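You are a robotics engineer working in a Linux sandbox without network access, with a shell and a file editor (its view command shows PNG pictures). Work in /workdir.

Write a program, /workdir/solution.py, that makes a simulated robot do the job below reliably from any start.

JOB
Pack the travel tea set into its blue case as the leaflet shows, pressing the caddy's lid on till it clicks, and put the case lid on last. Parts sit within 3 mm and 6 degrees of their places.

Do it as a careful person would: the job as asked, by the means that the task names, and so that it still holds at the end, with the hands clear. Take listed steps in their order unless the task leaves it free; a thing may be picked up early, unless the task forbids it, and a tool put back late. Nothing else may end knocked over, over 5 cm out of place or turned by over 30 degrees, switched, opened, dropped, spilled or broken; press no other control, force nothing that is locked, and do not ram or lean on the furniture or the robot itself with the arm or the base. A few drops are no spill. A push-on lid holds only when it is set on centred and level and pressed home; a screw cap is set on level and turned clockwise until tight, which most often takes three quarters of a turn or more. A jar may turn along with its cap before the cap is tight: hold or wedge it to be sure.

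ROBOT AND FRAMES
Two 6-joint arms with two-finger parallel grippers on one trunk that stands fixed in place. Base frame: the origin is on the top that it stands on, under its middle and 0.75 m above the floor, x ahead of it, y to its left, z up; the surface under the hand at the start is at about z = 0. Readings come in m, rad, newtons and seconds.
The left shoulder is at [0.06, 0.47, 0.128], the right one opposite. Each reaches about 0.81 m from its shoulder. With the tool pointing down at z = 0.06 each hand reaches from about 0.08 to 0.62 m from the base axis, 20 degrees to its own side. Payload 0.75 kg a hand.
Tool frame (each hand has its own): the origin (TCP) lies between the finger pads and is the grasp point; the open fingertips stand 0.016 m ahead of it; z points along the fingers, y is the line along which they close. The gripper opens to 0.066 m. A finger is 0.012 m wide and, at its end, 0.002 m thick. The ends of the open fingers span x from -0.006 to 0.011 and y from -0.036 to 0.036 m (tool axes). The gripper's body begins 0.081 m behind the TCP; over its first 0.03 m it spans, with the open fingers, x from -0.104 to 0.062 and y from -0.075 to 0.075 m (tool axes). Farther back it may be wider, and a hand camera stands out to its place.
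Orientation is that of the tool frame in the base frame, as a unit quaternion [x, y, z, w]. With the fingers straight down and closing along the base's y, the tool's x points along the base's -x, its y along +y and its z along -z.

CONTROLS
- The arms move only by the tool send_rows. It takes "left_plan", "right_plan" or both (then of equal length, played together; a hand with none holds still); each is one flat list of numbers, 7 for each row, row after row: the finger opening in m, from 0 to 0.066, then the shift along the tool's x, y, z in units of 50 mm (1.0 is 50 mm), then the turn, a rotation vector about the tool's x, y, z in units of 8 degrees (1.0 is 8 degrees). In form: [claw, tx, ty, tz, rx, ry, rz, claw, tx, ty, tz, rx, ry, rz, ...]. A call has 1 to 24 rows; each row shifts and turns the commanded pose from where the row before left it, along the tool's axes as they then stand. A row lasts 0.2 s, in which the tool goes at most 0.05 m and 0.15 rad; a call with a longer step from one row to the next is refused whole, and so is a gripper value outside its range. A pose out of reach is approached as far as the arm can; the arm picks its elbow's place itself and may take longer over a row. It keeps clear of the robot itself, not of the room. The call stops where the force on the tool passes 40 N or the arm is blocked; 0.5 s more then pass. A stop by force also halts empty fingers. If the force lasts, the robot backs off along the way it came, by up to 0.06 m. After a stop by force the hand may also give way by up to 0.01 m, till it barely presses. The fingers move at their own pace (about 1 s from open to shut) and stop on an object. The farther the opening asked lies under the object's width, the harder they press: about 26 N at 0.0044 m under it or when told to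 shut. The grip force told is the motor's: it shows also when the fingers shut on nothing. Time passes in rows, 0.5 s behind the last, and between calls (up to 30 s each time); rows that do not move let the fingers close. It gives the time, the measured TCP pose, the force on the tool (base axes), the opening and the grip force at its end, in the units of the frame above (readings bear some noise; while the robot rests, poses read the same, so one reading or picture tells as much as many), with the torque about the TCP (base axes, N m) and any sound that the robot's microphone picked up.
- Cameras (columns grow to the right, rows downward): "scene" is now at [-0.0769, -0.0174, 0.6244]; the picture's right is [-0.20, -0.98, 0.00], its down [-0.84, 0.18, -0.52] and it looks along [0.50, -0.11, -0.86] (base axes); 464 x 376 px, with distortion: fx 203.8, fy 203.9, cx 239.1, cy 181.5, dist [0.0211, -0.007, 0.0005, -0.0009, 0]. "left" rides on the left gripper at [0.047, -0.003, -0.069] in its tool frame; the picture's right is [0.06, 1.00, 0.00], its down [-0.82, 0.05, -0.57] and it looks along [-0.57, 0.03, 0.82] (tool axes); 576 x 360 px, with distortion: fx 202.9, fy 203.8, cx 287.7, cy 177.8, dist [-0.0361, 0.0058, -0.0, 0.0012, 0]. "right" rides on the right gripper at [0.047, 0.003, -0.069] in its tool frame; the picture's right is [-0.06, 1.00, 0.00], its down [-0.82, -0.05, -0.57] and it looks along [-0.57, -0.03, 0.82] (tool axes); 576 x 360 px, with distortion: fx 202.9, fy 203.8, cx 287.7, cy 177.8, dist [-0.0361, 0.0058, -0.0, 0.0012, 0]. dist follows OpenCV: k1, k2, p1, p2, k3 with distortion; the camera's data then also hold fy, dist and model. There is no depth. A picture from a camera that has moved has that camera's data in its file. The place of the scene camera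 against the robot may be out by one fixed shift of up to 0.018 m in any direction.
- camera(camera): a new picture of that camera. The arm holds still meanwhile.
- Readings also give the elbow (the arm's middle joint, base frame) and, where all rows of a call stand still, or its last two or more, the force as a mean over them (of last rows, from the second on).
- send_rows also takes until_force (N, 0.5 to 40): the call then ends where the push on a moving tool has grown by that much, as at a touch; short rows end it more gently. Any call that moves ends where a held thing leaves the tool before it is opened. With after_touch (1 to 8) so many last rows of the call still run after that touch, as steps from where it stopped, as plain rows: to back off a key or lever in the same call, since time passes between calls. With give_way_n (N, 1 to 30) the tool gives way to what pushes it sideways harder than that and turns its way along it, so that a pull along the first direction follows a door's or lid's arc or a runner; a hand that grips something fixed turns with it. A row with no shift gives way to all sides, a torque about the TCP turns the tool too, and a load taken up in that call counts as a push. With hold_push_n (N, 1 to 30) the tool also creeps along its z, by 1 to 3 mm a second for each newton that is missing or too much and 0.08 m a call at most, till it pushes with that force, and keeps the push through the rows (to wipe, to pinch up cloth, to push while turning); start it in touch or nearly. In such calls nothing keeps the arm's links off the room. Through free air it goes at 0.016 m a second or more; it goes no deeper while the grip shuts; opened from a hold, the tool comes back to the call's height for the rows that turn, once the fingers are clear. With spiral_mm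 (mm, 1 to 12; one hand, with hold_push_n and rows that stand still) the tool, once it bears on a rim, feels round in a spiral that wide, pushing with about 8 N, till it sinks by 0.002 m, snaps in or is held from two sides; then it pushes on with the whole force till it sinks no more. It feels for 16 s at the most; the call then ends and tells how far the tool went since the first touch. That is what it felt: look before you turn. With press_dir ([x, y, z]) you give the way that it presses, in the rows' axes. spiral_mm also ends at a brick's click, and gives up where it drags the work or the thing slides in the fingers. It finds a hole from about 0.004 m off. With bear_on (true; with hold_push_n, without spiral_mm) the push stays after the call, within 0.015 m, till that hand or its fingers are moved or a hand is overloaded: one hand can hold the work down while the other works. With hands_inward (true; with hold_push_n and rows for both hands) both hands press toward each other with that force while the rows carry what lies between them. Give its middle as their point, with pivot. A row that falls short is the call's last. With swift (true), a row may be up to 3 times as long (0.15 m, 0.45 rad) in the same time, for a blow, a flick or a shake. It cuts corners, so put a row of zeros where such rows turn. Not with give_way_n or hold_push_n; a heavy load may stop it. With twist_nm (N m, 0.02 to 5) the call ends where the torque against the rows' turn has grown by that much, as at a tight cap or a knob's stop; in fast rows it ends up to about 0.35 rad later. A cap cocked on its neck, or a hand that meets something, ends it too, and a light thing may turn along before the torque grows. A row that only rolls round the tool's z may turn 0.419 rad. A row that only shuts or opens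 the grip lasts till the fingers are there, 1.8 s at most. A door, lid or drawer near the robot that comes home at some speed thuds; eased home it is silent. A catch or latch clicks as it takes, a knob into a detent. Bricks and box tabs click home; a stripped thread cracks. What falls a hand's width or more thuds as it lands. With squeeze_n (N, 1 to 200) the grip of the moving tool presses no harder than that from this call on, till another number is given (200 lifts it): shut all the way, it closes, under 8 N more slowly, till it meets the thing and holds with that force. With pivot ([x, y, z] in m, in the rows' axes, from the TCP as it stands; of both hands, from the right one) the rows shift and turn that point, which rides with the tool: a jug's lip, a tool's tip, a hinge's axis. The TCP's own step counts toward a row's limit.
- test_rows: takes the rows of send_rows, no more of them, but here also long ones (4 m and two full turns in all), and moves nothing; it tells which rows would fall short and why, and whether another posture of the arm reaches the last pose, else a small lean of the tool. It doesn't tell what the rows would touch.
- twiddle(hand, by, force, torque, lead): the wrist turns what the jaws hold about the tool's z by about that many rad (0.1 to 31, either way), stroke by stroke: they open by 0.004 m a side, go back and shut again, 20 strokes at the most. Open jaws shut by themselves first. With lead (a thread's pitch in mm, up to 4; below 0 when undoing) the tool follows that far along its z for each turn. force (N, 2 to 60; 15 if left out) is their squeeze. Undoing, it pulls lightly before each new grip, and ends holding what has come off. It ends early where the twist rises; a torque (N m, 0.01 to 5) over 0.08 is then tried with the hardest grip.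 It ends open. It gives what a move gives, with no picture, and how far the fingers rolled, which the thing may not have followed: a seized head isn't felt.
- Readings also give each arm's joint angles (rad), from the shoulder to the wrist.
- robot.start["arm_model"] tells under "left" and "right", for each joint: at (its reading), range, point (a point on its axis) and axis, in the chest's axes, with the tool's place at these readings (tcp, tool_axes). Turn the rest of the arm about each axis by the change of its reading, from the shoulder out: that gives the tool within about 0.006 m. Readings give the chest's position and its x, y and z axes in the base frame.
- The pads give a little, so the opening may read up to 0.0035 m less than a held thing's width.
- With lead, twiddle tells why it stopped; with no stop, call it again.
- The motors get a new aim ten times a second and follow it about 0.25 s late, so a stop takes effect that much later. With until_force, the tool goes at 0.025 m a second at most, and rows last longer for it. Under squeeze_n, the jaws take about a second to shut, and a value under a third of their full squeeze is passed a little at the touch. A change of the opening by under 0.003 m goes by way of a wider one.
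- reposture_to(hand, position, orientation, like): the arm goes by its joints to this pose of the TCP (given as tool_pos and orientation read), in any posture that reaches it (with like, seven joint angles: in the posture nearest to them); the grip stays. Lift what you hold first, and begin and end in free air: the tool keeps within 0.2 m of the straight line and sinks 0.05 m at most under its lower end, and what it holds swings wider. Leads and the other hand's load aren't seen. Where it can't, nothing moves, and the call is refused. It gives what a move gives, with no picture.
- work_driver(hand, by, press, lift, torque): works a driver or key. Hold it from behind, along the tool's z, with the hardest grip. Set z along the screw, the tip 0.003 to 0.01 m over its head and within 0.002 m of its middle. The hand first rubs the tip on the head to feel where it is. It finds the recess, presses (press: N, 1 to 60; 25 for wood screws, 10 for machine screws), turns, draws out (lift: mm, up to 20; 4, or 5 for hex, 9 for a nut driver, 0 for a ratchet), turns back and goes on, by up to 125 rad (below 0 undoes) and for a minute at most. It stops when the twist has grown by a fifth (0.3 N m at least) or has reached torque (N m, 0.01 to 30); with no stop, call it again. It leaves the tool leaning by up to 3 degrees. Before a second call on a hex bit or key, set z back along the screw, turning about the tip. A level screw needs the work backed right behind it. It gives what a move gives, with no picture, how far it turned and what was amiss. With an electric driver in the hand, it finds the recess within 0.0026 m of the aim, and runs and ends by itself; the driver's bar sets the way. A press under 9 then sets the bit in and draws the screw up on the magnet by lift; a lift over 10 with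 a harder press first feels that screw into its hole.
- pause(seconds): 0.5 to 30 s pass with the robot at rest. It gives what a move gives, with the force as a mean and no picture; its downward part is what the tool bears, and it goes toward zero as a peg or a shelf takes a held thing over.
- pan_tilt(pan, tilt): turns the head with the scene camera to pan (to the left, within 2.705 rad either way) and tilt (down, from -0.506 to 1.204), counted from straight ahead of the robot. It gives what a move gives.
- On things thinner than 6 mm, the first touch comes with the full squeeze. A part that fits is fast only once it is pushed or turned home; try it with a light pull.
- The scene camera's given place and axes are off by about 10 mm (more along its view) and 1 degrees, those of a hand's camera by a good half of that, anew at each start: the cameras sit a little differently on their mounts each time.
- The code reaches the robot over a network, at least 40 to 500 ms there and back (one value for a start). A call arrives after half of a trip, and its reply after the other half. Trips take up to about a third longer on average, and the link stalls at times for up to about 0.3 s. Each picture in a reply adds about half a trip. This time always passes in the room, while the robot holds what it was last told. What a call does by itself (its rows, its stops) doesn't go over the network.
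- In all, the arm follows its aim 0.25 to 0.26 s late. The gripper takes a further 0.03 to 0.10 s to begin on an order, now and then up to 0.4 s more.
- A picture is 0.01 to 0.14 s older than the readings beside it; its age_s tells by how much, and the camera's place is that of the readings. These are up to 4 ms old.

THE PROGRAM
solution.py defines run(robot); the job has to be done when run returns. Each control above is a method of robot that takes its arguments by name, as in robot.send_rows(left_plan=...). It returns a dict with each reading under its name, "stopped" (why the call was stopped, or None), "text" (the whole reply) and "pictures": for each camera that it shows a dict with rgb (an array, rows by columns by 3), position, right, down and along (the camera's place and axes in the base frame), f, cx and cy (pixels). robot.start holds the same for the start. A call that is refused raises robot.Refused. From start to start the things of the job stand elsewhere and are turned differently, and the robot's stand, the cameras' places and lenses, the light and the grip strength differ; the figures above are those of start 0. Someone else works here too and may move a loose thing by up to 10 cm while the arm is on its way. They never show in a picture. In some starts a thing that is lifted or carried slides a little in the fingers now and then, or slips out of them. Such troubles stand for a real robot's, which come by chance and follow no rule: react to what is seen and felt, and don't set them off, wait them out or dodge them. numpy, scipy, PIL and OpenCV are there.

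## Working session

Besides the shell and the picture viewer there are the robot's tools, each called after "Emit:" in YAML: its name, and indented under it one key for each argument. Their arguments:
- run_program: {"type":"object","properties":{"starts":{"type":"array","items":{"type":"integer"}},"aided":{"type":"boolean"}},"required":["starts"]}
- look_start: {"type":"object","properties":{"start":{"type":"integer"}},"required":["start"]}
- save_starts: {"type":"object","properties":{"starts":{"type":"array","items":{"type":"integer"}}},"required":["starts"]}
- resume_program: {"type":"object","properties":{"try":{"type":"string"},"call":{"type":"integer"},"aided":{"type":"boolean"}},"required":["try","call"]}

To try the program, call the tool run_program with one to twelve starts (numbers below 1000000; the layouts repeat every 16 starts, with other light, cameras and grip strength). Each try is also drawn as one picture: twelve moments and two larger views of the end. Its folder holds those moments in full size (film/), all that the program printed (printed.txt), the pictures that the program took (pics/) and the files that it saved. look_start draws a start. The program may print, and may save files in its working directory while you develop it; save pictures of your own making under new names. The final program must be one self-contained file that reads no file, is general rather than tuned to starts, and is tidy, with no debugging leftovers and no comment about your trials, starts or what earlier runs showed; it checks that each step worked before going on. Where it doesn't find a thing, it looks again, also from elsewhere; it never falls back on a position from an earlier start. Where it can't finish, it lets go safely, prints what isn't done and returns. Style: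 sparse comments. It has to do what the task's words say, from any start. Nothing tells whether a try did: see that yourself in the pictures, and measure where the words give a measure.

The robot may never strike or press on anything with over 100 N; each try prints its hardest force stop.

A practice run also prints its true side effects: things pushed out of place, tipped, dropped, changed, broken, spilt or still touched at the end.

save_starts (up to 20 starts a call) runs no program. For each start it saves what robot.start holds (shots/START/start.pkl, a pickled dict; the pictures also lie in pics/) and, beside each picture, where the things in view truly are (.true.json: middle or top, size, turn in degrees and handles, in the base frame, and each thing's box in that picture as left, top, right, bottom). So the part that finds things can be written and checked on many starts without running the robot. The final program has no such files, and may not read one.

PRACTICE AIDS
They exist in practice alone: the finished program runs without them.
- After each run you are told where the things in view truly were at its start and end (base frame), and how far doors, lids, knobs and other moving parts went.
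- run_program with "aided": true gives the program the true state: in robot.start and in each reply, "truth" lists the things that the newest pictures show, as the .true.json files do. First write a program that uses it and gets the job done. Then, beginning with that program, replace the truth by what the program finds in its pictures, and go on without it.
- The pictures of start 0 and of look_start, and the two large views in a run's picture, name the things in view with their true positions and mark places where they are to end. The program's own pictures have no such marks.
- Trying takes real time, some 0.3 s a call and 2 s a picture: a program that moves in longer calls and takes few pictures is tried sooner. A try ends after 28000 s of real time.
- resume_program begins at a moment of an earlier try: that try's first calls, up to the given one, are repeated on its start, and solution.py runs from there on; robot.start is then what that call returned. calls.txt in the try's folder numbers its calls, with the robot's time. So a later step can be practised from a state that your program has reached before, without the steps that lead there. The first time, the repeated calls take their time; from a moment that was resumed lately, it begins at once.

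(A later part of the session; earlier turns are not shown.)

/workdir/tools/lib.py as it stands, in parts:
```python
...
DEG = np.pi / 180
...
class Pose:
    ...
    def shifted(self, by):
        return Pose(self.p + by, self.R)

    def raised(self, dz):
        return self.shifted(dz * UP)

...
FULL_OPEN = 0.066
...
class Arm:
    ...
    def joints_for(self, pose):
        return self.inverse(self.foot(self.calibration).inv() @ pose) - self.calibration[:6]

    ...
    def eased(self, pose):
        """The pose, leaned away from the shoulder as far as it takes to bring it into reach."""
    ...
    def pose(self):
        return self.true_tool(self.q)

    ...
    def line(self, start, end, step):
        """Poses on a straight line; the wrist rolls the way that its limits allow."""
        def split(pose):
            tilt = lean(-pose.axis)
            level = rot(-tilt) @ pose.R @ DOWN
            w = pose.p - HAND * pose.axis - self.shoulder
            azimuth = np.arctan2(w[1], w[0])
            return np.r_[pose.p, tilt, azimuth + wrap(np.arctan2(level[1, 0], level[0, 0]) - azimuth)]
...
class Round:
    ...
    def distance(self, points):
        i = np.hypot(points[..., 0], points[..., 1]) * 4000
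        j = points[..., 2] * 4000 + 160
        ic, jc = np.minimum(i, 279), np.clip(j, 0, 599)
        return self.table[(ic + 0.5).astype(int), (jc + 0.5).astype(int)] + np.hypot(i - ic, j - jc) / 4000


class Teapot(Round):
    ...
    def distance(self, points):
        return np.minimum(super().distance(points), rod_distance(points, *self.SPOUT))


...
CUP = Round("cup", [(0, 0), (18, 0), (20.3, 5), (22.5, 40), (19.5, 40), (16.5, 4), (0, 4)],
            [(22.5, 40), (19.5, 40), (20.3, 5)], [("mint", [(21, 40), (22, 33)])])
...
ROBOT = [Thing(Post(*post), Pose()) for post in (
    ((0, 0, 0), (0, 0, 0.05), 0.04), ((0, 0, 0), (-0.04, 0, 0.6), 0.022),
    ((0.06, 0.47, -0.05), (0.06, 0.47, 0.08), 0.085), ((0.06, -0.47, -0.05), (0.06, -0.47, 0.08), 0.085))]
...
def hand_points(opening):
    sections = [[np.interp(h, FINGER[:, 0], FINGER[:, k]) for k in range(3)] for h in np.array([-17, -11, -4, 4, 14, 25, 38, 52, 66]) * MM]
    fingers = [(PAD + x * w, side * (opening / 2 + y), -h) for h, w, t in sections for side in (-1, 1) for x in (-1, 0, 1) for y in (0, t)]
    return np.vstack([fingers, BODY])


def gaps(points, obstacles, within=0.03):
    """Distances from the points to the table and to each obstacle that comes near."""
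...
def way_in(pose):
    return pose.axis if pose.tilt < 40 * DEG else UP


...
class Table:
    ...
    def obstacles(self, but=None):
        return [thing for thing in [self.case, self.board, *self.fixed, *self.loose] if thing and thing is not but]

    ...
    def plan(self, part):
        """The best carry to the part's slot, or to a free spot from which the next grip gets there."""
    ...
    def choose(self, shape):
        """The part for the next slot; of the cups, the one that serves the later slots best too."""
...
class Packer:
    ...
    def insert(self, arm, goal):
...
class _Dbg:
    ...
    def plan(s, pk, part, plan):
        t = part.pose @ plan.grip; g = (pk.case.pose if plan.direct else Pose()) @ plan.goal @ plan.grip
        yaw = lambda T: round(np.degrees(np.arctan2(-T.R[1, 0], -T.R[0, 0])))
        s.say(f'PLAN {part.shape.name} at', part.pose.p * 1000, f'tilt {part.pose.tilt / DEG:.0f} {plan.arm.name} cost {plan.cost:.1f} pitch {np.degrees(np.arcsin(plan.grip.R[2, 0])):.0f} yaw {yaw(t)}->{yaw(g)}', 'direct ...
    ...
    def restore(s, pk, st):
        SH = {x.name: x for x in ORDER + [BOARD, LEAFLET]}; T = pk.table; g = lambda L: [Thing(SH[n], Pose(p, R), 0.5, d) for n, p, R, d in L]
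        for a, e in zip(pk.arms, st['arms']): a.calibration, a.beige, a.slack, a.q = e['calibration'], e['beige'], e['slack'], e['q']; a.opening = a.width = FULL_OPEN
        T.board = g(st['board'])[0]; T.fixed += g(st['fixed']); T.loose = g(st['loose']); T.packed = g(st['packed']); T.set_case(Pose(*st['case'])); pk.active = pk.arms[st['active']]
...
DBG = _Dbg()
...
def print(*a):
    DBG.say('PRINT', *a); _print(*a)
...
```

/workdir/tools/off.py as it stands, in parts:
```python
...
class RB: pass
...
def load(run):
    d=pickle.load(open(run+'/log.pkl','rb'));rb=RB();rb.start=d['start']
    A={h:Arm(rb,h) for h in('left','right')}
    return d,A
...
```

```bash
cd /workdir && cat tools/dbg0.py tools/build.py tools/resume.py tools/show.py tools/mock.py tools/off.py; ls runs; ls runs/012_start1
```

```text
import pickle, time, traceback
np.set_printoptions(suppress=True, linewidth=200, precision=1, floatmode='fixed')
class _Dbg:
    def __init__(s): s.log = []; s.tag = ''; s.truth = None; s.calls = []; s.on = True; s.fits = []; s.lines = []; s.t = 0; s.worlds = []; s.states = {}; s.offset = 0; s.start = None
    def view(s, v, pic):
        if not s.on: return
        v.n = len(s.log)
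        s.log.append(dict(h=v.arm.name, tag=s.tag, pic={**pic, 'rgb': None, 'png': cv2.imencode('.png', np.asarray(pic['rgb']))[1]}, cal=v.arm.calibration.copy(), beige=v.arm.beige, width=v.arm.width, truth=s.truth, t=v.arm.reply['t']))
    def sent(s, arm, rows, opt):
        s.t = arm.reply['t']
        s.calls.append(dict(h=arm.name, n=len(rows), opt=opt, q=arm.q, p=arm.pose.p, F=arm.force, w=arm.width, t=arm.reply['t'], tag=s.tag, stopped=arm.reply['stopped'], text=arm.reply['text']))
        extra = arm.reply['text'].split('head pan')[-1].split('\n')[1:]
        extra = [e for e in extra if 'force on the tool changed' not in e]
        if extra: s.say('   TEXT', ' | '.join(extra)[:330])
        if arm.reply.get('truth'): s.truth = arm.reply['truth']
    def say(s, *a):
        if s.on: s.lines.append('%4.0f ' % s.t + ' '.join('%.2f' % x if isinstance(x, float) else str(x) for x in a))
    def pk(s, t): return [(o.shape.name, o.pose.p, o.pose.R) for o in pieces(t)]
    def seen(s, arm, what, before, after, view, others):
        if not s.on: return
        s.fits.append(dict(n=view.n, what=what, before=s.pk([before]), after=s.pk([after]), others=s.pk([o for o in others if o not in ROBOT]), score=after.score))
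        d = after.pose.minus(before.pose); d[:3] = after.middle - before.middle
        x = view.tool.inv() @ after.pose
        s.say(f'  #{view.n} {what} {after.shape.name} s={after.score:.2f} n={after.support:.0f}', d[:3] * 1000, d[3:] / DEG, *([x(HANDLING[after.shape].contact * UP) * 1000] if what == 'hand' else []))
    def plan(s, pk, part, plan):
        t = part.pose @ plan.grip; g = (pk.case.pose if plan.direct else Pose()) @ plan.goal @ plan.grip
        yaw = lambda T: round(np.degrees(np.arctan2(-T.R[1, 0], -T.R[0, 0])))
        s.say(f'PLAN {part.shape.name} at', part.pose.p * 1000, f'tilt {part.pose.tilt / DEG:.0f} {plan.arm.name} cost {plan.cost:.1f} pitch {np.degrees(np.arcsin(plan.grip.R[2, 0])):.0f} yaw {yaw(t)}->{yaw(g)}', 'direct' if plan.direct else 'RELAY')
    def world(s, pk): s.worlds.append(s.pk([o for o in pk.table.obstacles() if o not in ROBOT]))
    def spoil(s, target, shape, attempt): return target
    def checkpoint(s, pk):
        T = pk.table; f = lambda L: [(o.shape.name, o.pose.p, o.pose.R, o.doubt) for o in L]
        n = s.offset + len(s.calls) + len(s.log); s.say('checkpoint', n, T.to_do()[0].name)
        s.states[n] = dict(arms=[dict(calibration=a.calibration, beige=a.beige, slack=a.slack, mount=(a.mount.p, a.mount.R), q=a.q) for a in pk.arms], active=pk.arms.index(pk.active),
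                           case=(T.case.pose.p, T.case.pose.R), board=f([T.board]), fixed=f(T.fixed[len(ROBOT):]), loose=f(T.loose), packed=f(T.packed))
    def restore(s, pk, st):
        SH = {x.name: x for x in ORDER + [BOARD, LEAFLET]}; T = pk.table; g = lambda L: [Thing(SH[n], Pose(p, R), 0.5, d) for n, p, R, d in L]
        for a, e in zip(pk.arms, st['arms']): a.calibration, a.beige, a.slack, a.q = e['calibration'], e['beige'], e['slack'], e['q']; a.opening = a.width = FULL_OPEN
        T.board = g(st['board'])[0]; T.fixed += g(st['fixed']); T.loose = g(st['loose']); T.packed = g(st['packed']); T.set_case(Pose(*st['case'])); pk.active = pk.arms[st['active']]
    def save(s, robot):
        open('debug.txt', 'w').write('\n'.join(s.lines) + '\n')
        pickle.dump(dict(log=s.log, start=s.start or dict(robot.start), states=s.states, calls=s.calls, fits=s.fits, worlds=s.worlds), open('log.pkl', 'wb'))
DBG = _Dbg()
_print = print
def print(*a):
    DBG.say('PRINT', *a); _print(*a)
_run = run
def run(robot):
    t0 = time.time()
    try: _run(robot)
    except Exception: print(traceback.format_exc()[-700:])
    print('real %.0f s, cpu %.0f s, %d pictures, %d calls, t=%.0f' % (time.time() - t0, time.process_time(), len(DBG.log), len(DBG.calls), DBG.t))
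    DBG.save(robot)
import sys,glob
# build.py final | dev [extra.py] | lib
mode=sys.argv[1]
s=''.join(open(f).read() for f in sorted(glob.glob('/workdir/src/*.py')))
if mode=='final':
    s=''.join(l for l in s.splitlines(True) if '#dbg' not in l)
else:
    s+=open('/workdir/tools/dbg0.py').read()
    for f in sys.argv[2:]: s+='\n\n'+open(f).read()
open('/workdir/tools/lib.py' if mode=='lib' else '/workdir/solution.py','w').write(s)
# resume.py run call [extra.py]: dev build that goes on from a checkpoint
import sys,glob,subprocess
r=glob.glob('/workdir/runs/*'+sys.argv[1])[-1];n=int(sys.argv[2])
open('/tmp/res.py','w').write(f'''
def _run(robot):
    d = pickle.load(open({r+"/log.pkl"!r}, "rb")); DBG.start = d["start"]; DBG.offset = {n}
    class RB: start = d["start"]
    pk = Packer(RB)
    for a in pk.arms: a.robot = robot; a.take_in({{**d["start"], **robot.start}})
    DBG.restore(pk, d["states"][{n}])
    pk.work(); pk.finish(); print([s.name for s in pk.table.to_do()])
''')
subprocess.run(['python3','/workdir/tools/build.py','dev','/tmp/res.py']+sys.argv[3:])
# show.py run n1 n2 ... [crop]: overlays of logged fits
import sys;sys.path.insert(0,'/workdir/tools')
from off import *
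SH={s.name:s for s in [CUP,TEAPOT,STRAINER,TEAPOT_LID,CADDY,CADDY_LID,CASE,CASE_LID,BOARD,LEAFLET]}
def th(L): return [Thing(SH[n],Pose(p,R)) for n,p,R in L]
if __name__=='__main__':
    r=glob.glob('/workdir/runs/*'+sys.argv[1])[-1];d,A=load(r);ims=[];lab=[]
    full='full' in sys.argv
    for n in [int(a) for a in sys.argv[2:] if a.isdigit()]:
        v=mkview(A,d['log'][n]);F=[f for f in d['fits'] if f['n']==n]
        v.rgb=np.clip(v.rgb*(115/np.percentile(v.rgb[:200],70)),0,255).astype(np.uint8)
        T=[t for f in F for t in th(f['after'])]
        im=draw(v,T,scale=2)
        ims.append(cv2.resize(im,(576,360),interpolation=cv2.INTER_AREA) if full else im[:520,296:856]);lab.append('#%d '%n+' '.join('%s %.2f'%(f['what'],f['score']) for f in F))
    sheet(ims,min(3,len(ims)),labels=lab)
# replays the pictures of a run with a kinematic robot: catches Python errors
import sys;sys.path.insert(0,'/workdir/tools')
from off import *
d,A=load(glob.glob('/workdir/runs/*'+sys.argv[1])[-1]);DBG.on=True
class Mock:
    class Refused(Exception): pass
    def __init__(s): s.start=d['start'];s.r=dict(d['start']);s.n=0;s.P={h:A[h].forward(A[h].q) for h in A}
    def send_rows(s,left_plan=None,right_plan=None,**o):
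        h='left' if left_plan else 'right';rows=np.reshape(left_plan or right_plan,(-1,7))
        for r in rows: s.P[h]=s.P[h]@Pose(r[1:4]*.05,rot(r[4:]*8*DEG))
        s.r={**s.r,h+'_tool_pos':s.P[h].p,h+'_joint angles':np.insert(A[h].inverse(s.P[h]),2,0),h+'_grip_width':rows[-1,0] or d['log'][s.n]['width'],'text':'head pan\n','t':s.r['t']+.2*len(rows)+.5}
        return s.r
    def camera(s,camera):
        if s.n>=int(sys.argv[2]): raise SystemExit
        e=d['log'][s.n];s.n+=1
        return {'pictures':{camera:{**e['pic'],'rgb':cv2.imdecode(e['pic']['png'],1)}}}
try: lib._run(Mock())
except SystemExit: pass
finally: print('\n'.join(DBG.lines)[-3000:])
# offline helpers
import sys,pickle,glob,os,time,subprocess
sys.path.insert(0,'/workdir/tools')
subprocess.run(['python3','/workdir/tools/build.py','lib'])
from lib import *
import builtins;print=builtins.print
import lib
DBG.on=False
class RB: pass
NAMES={'green tea cup':CUP,'green travel teapot':TEAPOT,'steel tea strainer':STRAINER,'green teapot lid':TEAPOT_LID,'red tea caddy':CADDY,'gold caddy lid':CADDY_LID,'blue case lid':CASE_LID,'tea set case':CASE}
def load(run):
    d=pickle.load(open(run+'/log.pkl','rb'));rb=RB();rb.start=d['start']
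    A={h:Arm(rb,h) for h in('left','right')}
    return d,A
def mkview(A,e,cal=True):
    a=A[e['h']];a.width=e['width']
    if cal: a.calibration=e['cal'];a.beige=e.get('beige',a.beige)
    if e['pic']['rgb'] is None: e['pic']['rgb']=cv2.imdecode(e['pic']['png'],1)
    v=a.view_of(e['pic']);v.tag=e['tag'];return v
def draw(view,things,others=(),scale=3,crop=None,col=(255,0,255)):
    im=cv2.resize(view.rgb,None,fx=scale,fy=scale,interpolation=cv2.INTER_CUBIC)
    allp=[]
    for t in things:
        P,uv,n=outline(t,view,[o for o in list(things)+list(others) if o is not t]);allp.append(uv)
        for u in uv: cv2.circle(im,tuple(np.round(((u+.5)*scale-.5)*4).astype(int)),3,col,-1,cv2.LINE_AA,2)
    if crop:
        uv=np.vstack(allp)
        if len(uv)==0: return np.zeros((crop,crop,3),np.uint8)
        c=(uv.min(0)+uv.max(0))/2*scale;s=int(np.ptp(uv,axis=0).max()*scale*1.3)+20
        im=cv2.resize(cv2.getRectSubPix(im,(s,s),tuple(map(float,c))),(crop,crop),interpolation=cv2.INTER_AREA)
    return im
def sheet(ims,cols,out='v/a.png',labels=None):
    ims=[np.ascontiguousarray(i) for i in ims]
    if labels:
        for i,l in zip(ims,labels): cv2.putText(i,l,(2,12),0,0.42,(255,255,0),1,cv2.LINE_AA)
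    while len(ims)%cols: ims.append(ims[0]*0)
    cv2.imwrite('/workdir/'+out,np.vstack([np.hstack(ims[i:i+cols]) for i in range(0,len(ims),cols)])[...,::-1])
SURV=[r for r in sorted(glob.glob('/workdir/runs/00[89]_*')) if os.path.exists(r+'/log.pkl')]
def survey(r):
    d,A=load(r);cal,p,yaw=pickle.load(open('/workdir/tools/survcal.pkl','rb'))[os.path.abspath(r)]
    for h in A: A[h].calibration,A[h].beige=cal[h]
    V=[mkview(A,e,False) for e in d['log']];case=upright(*p,yaw)
    tr=[t for t in d['start']['truth'] if t['name']=='tea set case'][0]['centre'];W=case@upright(tr[0],tr[1],0.037).inv()
    return d,A,V,Thing(CASE,case),W
def truths(T,W,upright_only=False):
    out=[]
    for t in T:
        s=NAMES.get(t['name'])
        if s is None or s is CASE or (upright_only and t['tilt']>1): continue
        yaw=t['yaw']*DEG+(np.pi/2 if s is CASE_LID else 0);p=np.array(t['centre'],float)
        if s is TEAPOT: p=p-0.0065*rot_z(yaw)[:,0]
        p[2]=t['foot_top_z'][0] if t['tilt']<2 else p[2]-s.height/2
        o=Thing(s,W@upright(*p,yaw));o.tilt=t['tilt'];out.append(o)
    return out
002_start0
003_start0
004_start0
005_start0
006_start0
007_start0
008_start17
008_start34
008_start51
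008_start70
009_start105
009_start122
009_start139
009_start156
009_start16
009_start173
009_start190
009_start207
009_start36
009_start53
009_start71
009_start88
010_start0
011_start0
012_start1
012_start2
012_start3
012_start4
012_start5
012_start8
calls.txt
debug.txt
film
film.png
log.pkl
pics
printed.txt
solution.py
```

```bash
cd /workdir && grep -n "checkpoint\|PRINT\|PLAN" runs/012_start2/debug.txt | head -70; echo; awk '/case lid/{f=1} f' runs/012_start2/debug.txt | sed -n '/PLAN case lid/,$p' | head -70
```

```text
5:  78 checkpoint 32 teapot
6:  78 PLAN teapot at [391.4 216.5   9.3] tilt 0 left cost 0.7 pitch 0 yaw -115->-45 direct
8: 114 PRINT the teapot is turned otherwise than it seemed
9: 114 checkpoint 35 teapot
10: 114 PLAN teapot at [391.6 215.9   9.4] tilt 0 left cost 0.7 pitch 0 yaw -133->-45 direct
36: 169 checkpoint 73 strainer
37: 169 PLAN strainer at [384.3 124.4   9.0] tilt 0 left cost 3.0 pitch -9 yaw 15->-76 direct
56: 217 checkpoint 105 teapot lid
57: 217 PLAN teapot lid at [215.0 174.7   9.6] tilt 0 left cost 0.8 pitch 0 yaw 30->74 direct
77: 259 checkpoint 134 cup
78: 259 PLAN cup at [162.0  32.6   9.3] tilt 0 right cost 1.3 pitch 0 yaw 60->120 direct
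105: 326 checkpoint 177 cup
106: 326 PLAN cup at [298.9 124.4   9.7] tilt 0 left cost 1.3 pitch 0 yaw 0->-1 direct
125: 368 checkpoint 202 cup
126: 368 PLAN cup at [ 162.9 -128.4    8.2] tilt 0 right cost 1.3 pitch 0 yaw 46->44 direct
145: 409 checkpoint 228 cup
146: 409 PLAN cup at [ 152.0 -219.2    8.4] tilt 27 right cost 2.0 pitch 0 yaw 117->119 direct
165: 455 checkpoint 259 caddy
166: 455 PLAN caddy at [225.4  61.2   8.1] tilt 0 right cost 0.3 pitch 0 yaw 150->-46 direct
184: 503 checkpoint 289 caddy lid
185: 503 PLAN caddy lid at [104.9 153.5   0.2] tilt 0 right cost 7.5 pitch -16 yaw 90->-18 direct
212: 559 checkpoint 323 case lid
213: 559 PLAN case lid at [ 298.2 -281.7    8.8] tilt 0 right cost 0.7 pitch -9 yaw 0->90 direct
225: 588 PRINT the case lid caught on something
229: 605 checkpoint 351 case lid
230: 605 PLAN case lid at [ 300.8 -279.2    9.5] tilt 1 right cost 0.7 pitch -9 yaw 0->90 direct
239: 630 PRINT the case lid can't be watched
243: 647 checkpoint 376 case lid
244: 647 PLAN case lid at [ 300.3 -279.4    9.4] tilt 0 right cost 0.7 pitch -9 yaw 0->90 direct
256: 677 PRINT the case lid caught on something
260: 691 checkpoint 404 case lid
261: 691 PLAN case lid at [ 299.3 -280.6    9.3] tilt 0 right cost 0.7 pitch -9 yaw 0->90 direct
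273: 720 PRINT the case lid caught on something
277: 734 checkpoint 431 case lid
278: 734 PLAN case lid at [ 296.5 -284.3    9.3] tilt 1 right cost 0.7 pitch -9 yaw 0->90 direct
290: 765 PRINT the case lid can't be watched
294: 783 checkpoint 462 case lid
295: 783 PLAN case lid at [ 297.6 -282.6    9.4] tilt 0 right cost 0.7 pitch -9 yaw 0->90 direct
304: 807 PRINT the case lid can't be watched
308: 822 checkpoint 485 case lid
309: 822 PLAN case lid at [ 294.1 -284.5    9.5] tilt 0 right cost 0.7 pitch -9 yaw 1->90 direct
318: 849 PRINT the case lid can't be watched
322: 864 checkpoint 510 case lid
323: 864 PLAN case lid at [ 290.9 -287.9    9.7] tilt 0 right cost 0.7 pitch -9 yaw 1->90 direct
335: 893 PRINT the case lid caught on something
339: 910 checkpoint 539 case lid
340: 910 PLAN case lid at [ 292.5 -287.8    9.3] tilt 0 right cost 0.7 pitch -9 yaw 1->90 direct
351: 937 PRINT the case lid caught on something
355: 952 checkpoint 566 case lid
356: 952 PLAN case lid at [ 290.8 -291.9    9.5] tilt 1 right cost 0.7 pitch -9 yaw 1->90 direct
365: 976 PRINT the case lid can't be watched
369: 994 PRINT Not packed: case lid
370: 994 PRINT real 1820 s, cpu 69 s, 129 pictures, 462 calls, t=994

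 559 PLAN case lid at [ 298.2 -281.7    8.8] tilt 0 right cost 0.7 pitch -9 yaw 0->90 direct
 562   #74 look case lid s=0.75 n=81 [0.6 1.3 0.6] [ 0.0 -0.1  0.3]
 565   #75 look case lid s=0.71 n=138 [ 0.1  0.2 -0.1] [ 0.1 -0.1 -0.0]
 569    down True [-0.6 -0.9 -1.9] [ 0.1 -0.1 -4.4]
 571   grasp error [-0.6 -0.7 -1.1] width 11.10 33.00
 573   #76 hand case lid s=0.47 n=21 [-1.0  0.7  1.9] [ 1.0  0.1 -0.1] [ 2.3 -0.3  2.8]
 578   #77 hand case lid s=0.54 n=24 [ 0.7  1.8 -1.5] [ 0.1 -1.0 -0.0] [ 0.8 -0.0  4.5]
 582    down False [ 0.2  0.4 44.9] [ 1.6  3.7 -1.5]
 584    down False [-0.7 -1.1 41.0] [-5.5 -8.2 -6.6]
 585    down False [ 0.3  0.1 36.8] [2.5 5.0 0.2]
 587    down False [-0.4 -1.2 27.1] [-0.9 -2.7 -5.0]
 588    down False [-1.5 -2.2 26.4] [ -7.9 -12.2  -6.9]
 588 PRINT the case lid caught on something
 593   #78 hand case lid s=0.58 n=25 [ 0.4 -0.0 -0.1] [-0.0  0.1  0.1] [ 0.3 -0.0  4.6]
 599    down False [1.9 1.2 8.2] [-1.3 -0.8 -0.7]
 601    down False [1.1 0.8 8.2] [-0.5 -0.5 -2.2]
 605 checkpoint 351 case lid
 605 PLAN case lid at [ 300.8 -279.2    9.5] tilt 1 right cost 0.7 pitch -9 yaw 0->90 direct
 607   #79 look case lid s=0.77 n=84 [-1.8 -1.2 -0.3] [-0.2  0.4  0.1]
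 610   #80 look case lid s=0.75 n=145 [0.2 0.5 0.2] [0.1 0.0 0.1]
 614    down True [-0.8 -0.4 -1.2] [-0.5  1.3 -5.2]
 616   grasp error [-0.9 -0.6 -0.2] width 11.20 33.20
 618   #81 hand case lid s=0.57 n=26 [-0.4  0.1  0.5] [ 0.2 -0.2 -0.1] [ 2.1 -0.1  5.1]
 623   #82 hand case lid s=0.56 n=25 [-0.1  0.3 -0.1] [-0.1 -0.0  0.1] [1.6 0.0 5.3]
 630    down True [-0.1 -1.6  1.8] [4.2 4.5 1.7]
 630   #83 hand case lid s=0.57 n=26 [-0.0  0.7 -0.1] [-0.2  0.0  0.1] [0.8 0.0 5.5]
 630 PRINT the case lid can't be watched
 635   #84 hand case lid s=0.63 n=29 [-0.2 -0.1  0.1] [-0.0 -0.1 -0.2] [ 1.1 -0.1  5.4]
 642    down False [1.7 1.0 8.1] [-1.0 -2.5 -1.6]
 643    down False [1.3 0.7 8.1] [-1.4 -1.2 -2.8]
 647 checkpoint 376 case lid
 647 PLAN case lid at [ 300.3 -279.4    9.4] tilt 0 right cost 0.7 pitch -9 yaw 0->90 direct
 649   #85 look case lid s=0.76 n=82 [-1.0 -0.8 -0.0] [-0.0  0.1  0.2]
 652   #86 look case lid s=0.74 n=142 [ 0.0  0.4 -0.0] [ 0.1 -0.0  0.0]
 655    down True [-0.9 -1.5 -2.1] [ 0.1 -0.2 -5.0]
 658   grasp error [-0.3  1.0  1.0] width 10.90 32.60
 660   #87 hand case lid s=0.53 n=25 [0.3 0.4 1.0] [ 0.7  0.3 -0.4] [ 1.6 -0.3  5.8]
 666   #88 hand case lid s=0.59 n=27 [ 0.3  0.2 -0.7] [ 0.3 -0.5  0.2] [ 1.7 -0.0  6.5]
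 671    down False [ 1.4 -1.3 59.8] [-7.6 -9.9 -7.4]
 673    down False [ 1.9 -1.0 54.5] [ 1.1  1.0 -2.3]
 674    down False [ 1.4 -2.1 49.8] [-6.4 -7.6 -7.0]
 676    down False [ 1.6 -1.8 42.5] [ 2.2  2.4 -1.3]
 677    down False [ 2.2 -1.6 39.2] [ 1.8  2.1 -1.4]
 677 PRINT the case lid caught on something
 682   #89 hand case lid s=0.57 n=25 [ 0.2 -0.1 -0.1] [0.0 0.1 0.0] [ 1.4 -0.1  6.7]
 685    down False [-0.0 -0.1  8.1] [-2.0 -2.1 -0.6]
 687    down False [-0.3 -0.7  8.0] [-0.3  0.9 -1.0]
 691 checkpoint 404 case lid
 691 PLAN case lid at [ 299.3 -280.6    9.3] tilt 0 right cost 0.7 pitch -9 yaw 0->90 direct
 693   #90 look case lid s=0.72 n=78 [-1.1 -0.1 -0.2] [-0.0  0.3  0.6]
 696   #91 look case lid s=0.74 n=142 [0.3 0.2 0.2] [ 0.1 -0.1  0.0]
 700    down True [-1.0 -1.5 -2.1] [-0.4 -0.1 -4.7]
 703   grasp error [-0.3  0.5  0.5] width 10.90 33.00
 705   #92 hand case lid s=0.49 n=22 [0.3 0.3 0.6] [ 0.4  0.1 -0.2] [ 1.8 -0.1  5.7]
 710   #93 hand case lid s=0.60 n=27 [ 0.1  0.1 -0.4] [ 0.1 -0.2  0.1] [ 1.9 -0.0  6.0]
 714    down False [-2.1 -2.2 62.7] [ -9.1 -12.0  -8.5]
 716    down False [-1.1 -0.8 55.9] [ 1.0  0.0 -2.5]
 717    down False [-0.2 -0.3 48.2] [5.1 8.3 0.5]
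 719    down False [-1.6 -1.6 46.1] [ -8.6 -12.4  -8.5]
 720    down False [-0.6 -1.8 39.2] [-0.6 -0.8 -4.1]
 720 PRINT the case lid caught on something
 725   #94 hand case lid s=0.58 n=26 [ 0.1 -0.0  0.0] [0.0 0.1 0.0] [ 1.8 -0.1  6.1]
 729    down False [-1.3 -2.8  8.0] [1.3 0.8 0.5]
 730    down False [-1.4 -2.8  8.0] [-1.4 -0.9 -1.2]
 734 checkpoint 431 case lid
 734 PLAN case lid at [ 296.5 -284.3    9.3] tilt 1 right cost 0.7 pitch -9 yaw 0->90 direct
 736   #95 look case lid s=0.76 n=82 [-0.5  0.2 -0.1] [ 0.4 -0.3  0.2]
 739   #96 look case lid s=0.74 n=144 [0.3 0.4 0.1] [0.1 0.0 0.0]
 743    down True [-0.8 -1.6 -2.4] [-0.9 -0.6 -5.1]
 746   grasp error [-0.8  0.2 -0.1] width 11.00 32.60
```

```bash
cd /workdir && sed -n '/PLAN case lid/,$p' runs/012_start5/debug.txt | cut -c1-200 | head -60; echo ------; sed -n '/PLAN case lid/,$p' runs/012_start1/debug.txt | cut -c1-200 | head -60
```

```text
 534 PLAN case lid at [ 213.2 -192.3    8.5] tilt 0 right cost 2.8 pitch -18 yaw 0->90 direct
 538   #95 look case lid s=0.79 n=88 [-0.5  0.9  0.3] [ 0.2  0.2 -0.0]
 540   #96 look case lid s=0.74 n=147 [0.2 0.0 0.1] [ 0.1  0.2 -0.0]
 542    down True [-1.4 -4.7 -3.5] [-1.2  1.5 -4.5]
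 544   grasp error [ 0.3  0.2 -0.3] width 11.20 21.80
 546   #97 hand case lid s=0.58 n=29 [ 0.2 -0.2  0.4] [ 0.0 -0.3 -0.1] [ 2.7 -0.2  5.5]
 548    TEXT stopped in row 7 (right hand): the held thing left the tool; the commanded pose is now the measured one
 548 PRINT the case lid slipped out of the fingers
 552 checkpoint 411 case lid
 564   #99 set case lid s=0.28 n=37 [-0.5 -3.4  1.1] [-2.7  2.4 -0.6]
 564   #99 case case s=0.52 n=29 [0.1 0.4 0.2] [ 0.0 -0.0 -0.1]
 564   seated [-0.6 -3.8  0.9] 3.59 0.00
 564   discover case lid:0.81 [ 212.3 -190.5    8.9]
 564 PLAN case lid at [ 212.3 -190.5    8.9] tilt 0 right cost 2.8 pitch -18 yaw 2->90 direct
 571   #101 look case lid s=0.74 n=82 [-0.6  0.3  0.0] [ 0.2 -0.0  0.1]
 573   #102 look case lid s=0.75 n=147 [0.4 0.1 0.3] [-0.0  0.1 -0.1]
 576    down True [-1.9 -3.7 -4.2] [-0.9 -0.8 -4.7]
 578   grasp error [0.1 0.2 1.4] width 11.20 21.80
 580   #103 hand case lid s=0.58 n=29 [ 0.3 -0.1  0.1] [ 0.1 -0.1 -0.2] [ 2.8 -0.2  7.4]
 583    TEXT stopped in row 10 (right hand): the held thing left the tool; the commanded pose is now the measured one
 583 PRINT the case lid slipped out of the fingers
 586 checkpoint 431 case lid
 598   #105 set case lid s=0.32 n=47 [-3.5 -2.5  3.0] [ 1.7 -2.0 -0.0]
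 598   #105 case case s=0.60 n=34 [0.0 0.3 0.1] [-0.0  0.1 -0.1]
 598   seated [-3.6 -2.8  2.9] 2.72 0.00
 598   discover case lid:0.76 [ 210.3 -196.2    8.8]
 598 PLAN case lid at [ 210.3 -196.2    8.8] tilt 0 right cost 2.8 pitch -18 yaw 5->90 direct
 606   #107 look case lid s=0.78 n=87 [-0.2  0.1 -0.2] [ 0.2 -0.1 -0.1]
 608   #108 look case lid s=0.75 n=147 [0.4 0.3 0.3] [0.0 0.1 0.0]
 611    down True [-0.6 -2.4 -2.6] [-0.7  0.5 -5.8]
 613   grasp error [-0.5 -0.5 -0.1] width 11.20 22.20
 614   #109 hand case lid s=0.57 n=27 [ 0.1 -0.2  0.2] [-0.0 -0.2 -0.0] [ 2.0 -0.2  6.1]
 619   #110 hand case lid s=0.55 n=27 [-0.0 -0.2 -0.9] [-0.2 -0.0 -0.0] [ 2.3 -0.1  6.9]
 622    down False [-0.7 -1.9 61.0] [-4.8 -7.5 -5.9]
 623    down False [-1.1 -2.4 50.6] [-3.4 -6.9 -7.0]
 624    down False [-0.9 -1.2 47.1] [ 7.8 12.3  3.5]
 627    down True [-1.1 -0.3 -0.7] [ 9.4 14.0  1.0]
 627   #111 hand case lid s=0.57 n=29 [ 0.1  0.6 -4.1] [-0.1 -0.0  0.1] [ 2.9 -0.1 11.0]
 627 PRINT the case lid can't be watched
 632   #112 hand case lid s=0.62 n=32 [-0.5 -0.1 -0.0] [ 0.0 -0.0 -0.0] [ 3.5 -0.2 10.8]
 636    down False [3.1 2.3 8.3] [ 0.9  4.1 -0.6]
 638    down False [2.2 0.2 8.2] [-2.7 -5.6 -3.0]
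 642 checkpoint 467 case lid
 642 PLAN case lid at [ 212.6 -196.5    9.1] tilt 1 right cost 2.8 pitch -18 yaw 5->90 direct
 644   #113 look case lid s=0.75 n=84 [-0.8  0.3 -0.5] [ 0.5 -0.1 -0.1]
 646   #114 look case lid s=0.74 n=143 [0.2 0.1 0.1] [-0.1  0.1  0.1]
 649    down True [-0.9 -3.3 -2.6] [-0.4 -0.5 -4.0]
 651   grasp error [ 1.0 -0.6  0.3] width 11.60 21.80
 653   #115 hand case lid s=0.56 n=27 [ 0.2 -0.1  0.5] [ 0.1 -0.2 -0.0] [ 3.4 -0.2  5.7]
 657   #116 hand case lid s=0.54 n=27 [-0.0 -0.0 -0.1] [-0.1 -0.0 -0.1] [ 3.3 -0.2  5.8]
 662    down True [-1.3 -2.5  0.4] [ 9.9 14.7  1.0]
 662   #117 hand case lid s=0.51 n=25 [-0.0  0.0 -0.1] [-0.1  0.0  0.0] [ 3.3 -0.2  5.8]
 662 PRINT the case lid can't be watched
 666   #118 hand case lid s=0.57 n=29 [-0.2 -0.0 -0.0] [ 0.1 -0.1  0.1] [ 3.6 -0.2  5.7]
 671    down False [1.5 0.8 8.3] [ 0.6 -0.2  0.8]
 672    down False [1.0 0.2 8.5] [-1.9 -3.1 -2.6]
 676 checkpoint 492 case lid
 676 PLAN case lid at [ 213.1 -195.0    9.2] tilt 0 right cost 2.8 pitch -18 yaw 5->90 direct
 677   #119 look case lid s=0.78 n=88 [-0.6 -0.5 -0.3] [-0.1 -0.1  0.1]
 679   #120 look case lid s=0.76 n=149 [-0.1  0.1 -0.2] [-0.0 -0.0  0.1]
------
 745 PLAN case lid at [ 285.7 -320.3    9.1] tilt 0 right cost 1.0 pitch -9 yaw 66->90 direct
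 750   #112 look case lid s=0.72 n=78 [-0.2 -0.2  0.8] [-0.4 -0.0 -0.0]
 753   #113 look case lid s=0.70 n=137 [0.4 0.1 0.1] [-0.0 -0.0 -0.0]
 757    down True [-2.0 -1.3 -2.8] [-0.1 -0.2 -4.2]
 759   grasp error [0.0 0.7 1.5] width 11.20 23.00
 761   #114 hand case lid s=0.60 n=29 [0.1 0.1 0.2] [-0.1 -0.0 -0.1] [ 3.2 -0.0  6.9]
 764   #115 hand case lid s=0.60 n=29 [-0.1 -0.0 -0.0] [0.1 0.0 0.1] [3.3 0.1 6.9]
 769    down False [-0.9 -0.0 59.8] [-5.6 -6.9 -5.2]
 770    down False [-0.5 -0.1 53.5] [ 6.9 10.9  3.2]
 771    down False [ 0.2 -0.4 41.2] [ 6.9 11.5  2.8]
 774    down True [-1.0 -1.3 -2.1] [ 9.1 13.5  0.0]
 774   #116 hand case lid s=0.58 n=28 [ 0.0 -0.2 -0.1] [-0.2 -0.0 -0.0] [3.3 0.1 6.9]
 774 PRINT the case lid can't be watched
 778   #117 hand case lid s=0.66 n=32 [-0.0  0.0 -2.6] [-0.0  0.0  0.0] [3.8 0.1 9.5]
 784    down False [1.7 0.4 8.0] [ 1.1  0.1 -0.9]
 785    down False [-0.2  0.3  8.0] [-2.0 -0.2 -1.3]
 789 checkpoint 542 case lid
 789 PLAN case lid at [ 285.8 -320.8   10.0] tilt 0 right cost 1.0 pitch -9 yaw 67->90 direct
 790   #118 look case lid s=0.72 n=76 [-0.9 -0.4 -0.2] [ 0.1  0.1 -0.1]
 793   #119 look case lid s=0.70 n=132 [ 0.0  0.0 -0.0] [ 0.2 -0.1 -0.0]
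 796    down True [-0.9 -0.4 -1.2] [ 0.7  0.0 -4.9]
 798   grasp error [-0.0 -0.9  0.1] width 11.20 22.80
 799   #120 hand case lid s=0.61 n=30 [0.5 0.7 0.3] [-0.1 -0.1 -0.1] [ 0.8 -0.1  5.8]
 803   #121 hand case lid s=0.57 n=28 [-0.0 -0.0 -0.0] [-0.2  0.0  0.0] [ 0.6 -0.0  5.8]
 809    down True [-3.6 -0.1  0.9] [ 9.2 14.9  0.4]
 809   #122 hand case lid s=0.53 n=26 [0.0 2.5 0.1] [ 0.3  0.0 -0.0] [-1.5 -0.1  6.1]
 809 PRINT the case lid can't be watched
 813   #123 hand case lid s=0.63 n=30 [-0.6 -1.3 -0.3] [-0.5  0.2  0.0] [-0.7 -0.0  6.2]
 819    down False [0.4 2.0 8.0] [-1.1 -0.6 -1.6]
 821    down False [-1.7  0.6  8.2] [-4.1 -2.6 -1.9]
 824 checkpoint 568 case lid
 824 PLAN case lid at [ 281.9 -320.5    9.9] tilt 1 right cost 1.0 pitch -9 yaw 67->90 direct
 826   #124 look case lid s=0.77 n=82 [-0.3 -2.2 -0.1] [ 0.1 -0.7  0.2]
 828   #125 look case lid s=0.72 n=136 [0.2 0.2 0.0] [-0.0  0.1  0.0]
 832    down True [-1.3  0.1 -1.5] [-0.3  0.6 -4.5]
 834   grasp error [ 0.7 -0.0 -1.2] width 11.50 23.20
 836   #126 hand case lid s=0.57 n=27 [0.3 0.2 0.1] [-0.1  0.0 -0.2] [ 2.1 -0.1  4.4]
 840   #127 hand case lid s=0.64 n=34 [-0.1  0.9 -6.1] [-0.0  0.2 -0.0] [ 2.0 -0.1 10.6]
 843    down False [-1.7 -1.1 62.4] [ -7.3 -10.1  -7.0]
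 844    down False [-0.5 -0.7 55.3] [ 2.3  4.6 -0.5]
 846    down False [ 0.7  0.5 46.7] [ 8.6 13.5  3.9]
 848    down True [-2.2 -1.3 -0.6] [ 8.5 14.6  0.5]
 848   #128 hand case lid s=0.58 n=30 [-0.1  1.1  0.1] [0.2 0.0 0.2] [ 1.1  0.0 10.6]
 848 PRINT the case lid can't be watched
 853   #129 hand case lid s=0.57 n=31 [-0.3 -0.9 -0.2] [-0.3  0.1 -0.2] [ 1.7 -0.1 10.7]
 858    down False [1.6 1.7 8.2] [ 1.3  0.2 -1.4]
 859    down False [-0.6  1.4  7.9] [-3.5 -0.6 -2.3]
 863 checkpoint 597 case lid
 863 PLAN case lid at [ 281.3 -320.5    9.7] tilt 0 right cost 1.0 pitch -9 yaw 68->90 direct
 865   #130 look case lid s=0.81 n=86 [-1.1 -2.6  0.1] [-0.3 -0.3  0.1]
 867   #131 look case lid s=0.73 n=140 [-0.0  0.2  0.0] [0.1 0.0 0.0]
 871    down True [-1.6 -0.8 -1.4] [ 0.2 -1.6 -4.2]
 873   grasp error [-0.1  1.3  0.4] width 11.20 22.80
 875   #132 hand case lid s=0.59 n=29 [0.3 0.3 0.1] [-0.1 -0.1  0.1] [3.2 0.0 5.8]
 878   #133 hand case lid s=0.57 n=27 [-0.1 -0.1 -0.0] [-0.0 -0.0  0.1] [3.3 0.1 5.8]
 883    down False [-1.2 -0.8 61.3] [ -8.1 -11.1  -8.0]
 884    down False [-1.5 -1.5 56.2] [-6.8 -8.8 -7.6]
 886    down False [ 0.5  0.2 43.2] [ 7.3 10.8  2.4]
 888    down True [ 0.4 -1.6 -1.3] [ 9.7 13.3  1.9]
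 888   #134 hand case lid s=0.55 n=26 [ 0.0 -0.2 -0.0] [-0.0  0.0  0.0] [3.5 0.1 5.8]
```

```bash
cd /workdir && python3 - <<'E'
import pickle,numpy as np
np.set_printoptions(suppress=True,precision=1,linewidth=200)
for s in (2,5):
    d=pickle.load(open(f'runs/012_start{s}/log.pkl','rb'))
    C=d['calls']
    for i,c in enumerate(C):
        if 'hold_push_n' in c['opt']:
            for k in (i-2,i-1,i,i+1,i+2):
                e=C[k];print(s,k,e['n'],{a:b for a,b in e['opt'].items() if a!='press_dir'},e['p']*1000,e['F'],round(e['t'],1),e['text'].split('head pan')[-1].split('\n')[1:])
            print()
print(C[i]['text'])
E
cat runs/012_start2/printed.txt | tail -30 | cut -c1-400
```

```text
2 243 2 {'until_force': 6} [ 379.4 -112.8   88.3] [-2.3 -3.8 -0.5] 547.9 ['heard: snap', "stopped in row 2 (right hand): the force on the tool changed by as much as was asked; the commanded pose now lies on the row's line, as far along as the tool got"]
2 244 2 {'until_force': 6} [ 380.1 -111.7   88.4] [-1.6 -1.6 -0.6] 549.7 ["stopped in row 2 (right hand): the force on the tool changed by as much as was asked; the commanded pose now lies on the row's line, as far along as the tool got"]
2 245 10 {'hold_push_n': 25} [ 382.7 -110.    86.7] [-4.1 -3.6 20.6] 552.5 []
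2 246 2 {} [ 380.  -109.    64.9] [-0.5 -0.3  8.3] 554.8 []
2 247 9 {} [ 377.9 -111.7  103. ] [ 0.2  0.4 -5. ] 557.6 []

5 141 8 {'until_force': 6} [387.3   2.1  80.7] [ 0.8  0.  -1. ] 293.9 ["stopped in row 1 (left hand): the force on the tool changed by as much as was asked; the commanded pose now lies on the row's line, as far along as the tool got"]
5 142 8 {'until_force': 6} [387.2   2.1  80.7] [ 4.2 -5.8  3. ] 295.1 ["stopped in row 1 (left hand): the force on the tool changed by as much as was asked; the commanded pose now lies on the row's line, as far along as the tool got"]
5 143 10 {'hold_push_n': 8, 'spiral_mm': 3} [385.4   4.   75.2] [ 1.  -0.1  9.4] 302.5 ['stopped in row 10 (left hand): it sank and bears again, or is held from two sides; the commanded pose is now the measured one']
5 144 4 {} [384.3   5.1  90.1] [-9.8 11.6 -3. ] 303.9 []
5 145 2 {} [389.4   0.2  82. ] [-10.2  15.6  -2.7] 305.2 []

5 292 5 {'until_force': 6} [382.2 -59.6  89.9] [-1.4 -3.   0.2] 510.7 ["stopped in row 5 (right hand): the force on the tool changed by as much as was asked; the commanded pose now lies on the row's line, as far along as the tool got"]
5 293 2 {'until_force': 6} [382.1 -59.9  89.5] [1.5 2.  0.6] 511.9 ["stopped in row 2 (right hand): the force on the tool changed by as much as was asked; the commanded pose now lies on the row's line, as far along as the tool got"]
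5 294 10 {'hold_push_n': 25} [386.5 -59.5  72.3] [-0.7  0.2 15.1] 514.5 ['heard: snap']
5 295 2 {} [387.1 -58.7  72.6] [3.3 5.1 1.6] 516.8 []
5 296 3 {} [382.6 -61.1  63.4] [-2.4 -5.2 -0.4] 518.0 []

t: 877.2
left_tool_pos: [0.2197, 0.4032, 0.2777]
left_orientation: [0.192, 0.981, -0.012, 0.02]
left_force: [0.3, -0.1, -0.6]
left_wrist_torque: [0.02, 0.01, -0.03]
left_grip_width: 0.0661
left_grip_force: 0.1
left_joint angles: [0.379, -0.625, 0.0, 1.957, 0.016, 1.766, -0.005]
left_elbow: [-0.0574, 0.5195, 0.4048]
right_tool_pos: [0.2204, -0.4002, 0.2757]
right_orientation: [-0.187, 0.982, 0.012, 0.006]
right_force: [-0.7, 1.4, -4.3]
right_wrist_torque: [-0.03, -0.09, -0.12]
right_grip_width: 0.066
right_grip_force: 0.1
right_joint angles: [0.387, -0.602, 0.0, 1.95, 0.021, 1.778, 0.014]
right_elbow: [-0.0508, -0.5172, 0.4082]
right joints allow a turn about the tool's z of: [2.967, -2.967]
chest position: [0.0002, 0.0001, 0.1279]
chest axes: [[1.0, 0.0, 0.0], [0.0, 1.0, 0.0], [0.0, 0.0, 1.0]]
head pan, tilt: [-0.058, 1.07]
the teapot is turned otherwise than it seemed
the case lid caught on something
the case lid can't be watched
the case lid caught on something
the case lid caught on something
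the case lid can't be watched
the case lid can't be watched
the case lid can't be watched
the case lid caught on something
the case lid caught on something
the case lid can't be watched
Not packed: case lid
real 1820 s, cpu 69 s, 129 pictures, 462 calls, t=994
```

```bash
cd /workdir && cat > /tmp/r.py <<'E'
import sys;sys.path.insert(0,'/workdir/tools')
from off import *
def state(run,n):
    d,A=load(run);rb=RB();rb.start=d['start'];pk=Packer(rb);DBG.restore(pk,d['states'][n]);return d,pk
for s in (3,8):
    d,A=load(f'runs/012_start{s}');ks=sorted(d['states']);print(ks)
    d,pk=state(f'runs/012_start{s}',ks[-1])
    part=pk.table.choose(CUP);plan=pk.table.plan(part);arm=plan.arm
    T=(part.pose@plan.grip).shifted(0.075*way_in(part.pose))
    print(part.pose.p*1000,part.pose.tilt/DEG,arm.name,T.p*1000,arm.pose.p*1000,arm.joints_for(T)/DEG)
    P=hand_points(FULL_OPEN)
    for h in (0,0.03,0.06,0.1): print(h,[round(1000*o.distance(T.raised(h)(P)).min()) for o in ROBOT])
    for h in (0.1,0.2,0.3):
        a,b=(p.raised(max(h-p.p[2],0)) for p in (arm.pose,T))
        print(h,[round(1000*gaps(arm.eased(p)(P),pk.table.obstacles()).min()) for p in [a,*arm.line(a,b,0.02)]])
E
python3 /tmp/r.py
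```

```text
[32, 64, 88, 116, 117]
[147.4 -29.8   6.1] 19.17810237201331 right [107.5 -27.2 117.1] [ 217.1 -406.5  278.7] [ 93.0  19.4  87.4 -22.2  75.2 -19.8]
0 [54, 4, 314, 309]
0.03 [76, 5, 324, 316]
0.06 [97, 7, 335, 325]
0.1 [129, 9, 353, 338]
0.1 [261, 254, 247, 230, 106, 97, 90, 85, 79, 75, 75, 80, 73, 81, 81, 89, 70, 52, 38, 28, 18, 12, 4]
0.2 [261, 257, 254, 241, 237, 232, 228, 111, 108, 108, 189, 168, 144, 121, 99, 79, 60, 45, 34, 23, 18, 8]
0.3 [282, 282, 283, 282, 281, 272, 256, 237, 218, 200, 183, 159, 135, 111, 90, 70, 53, 40, 30, 24, 13]
[32, 51, 75, 102]
[156.8  54.2   8.4] 25.729788275556736 left [103.7  54.2 114.9] [381.7  73.6 156.1] [ 91.2  15.2  93.0 -16.0  76.8 -95.2]
0 [63, 16, 275, 371]
0.03 [84, 17, 286, 379]
0.06 [104, 19, 296, 389]
0.1 [135, 21, 311, 404]
0.1 [42, 34, 31, 36, 90, 88, 87, 85, 87, 75, 55, 32, 13, 10, 17, 16]
0.2 [125, 142, 147, 147, 147, 147, 137, 110, 87, 67, 44, 21, 11, 18, 20]
0.3 [176, 193, 211, 229, 203, 172, 143, 117, 94, 74, 51, 27, 14, 20, 23]
```

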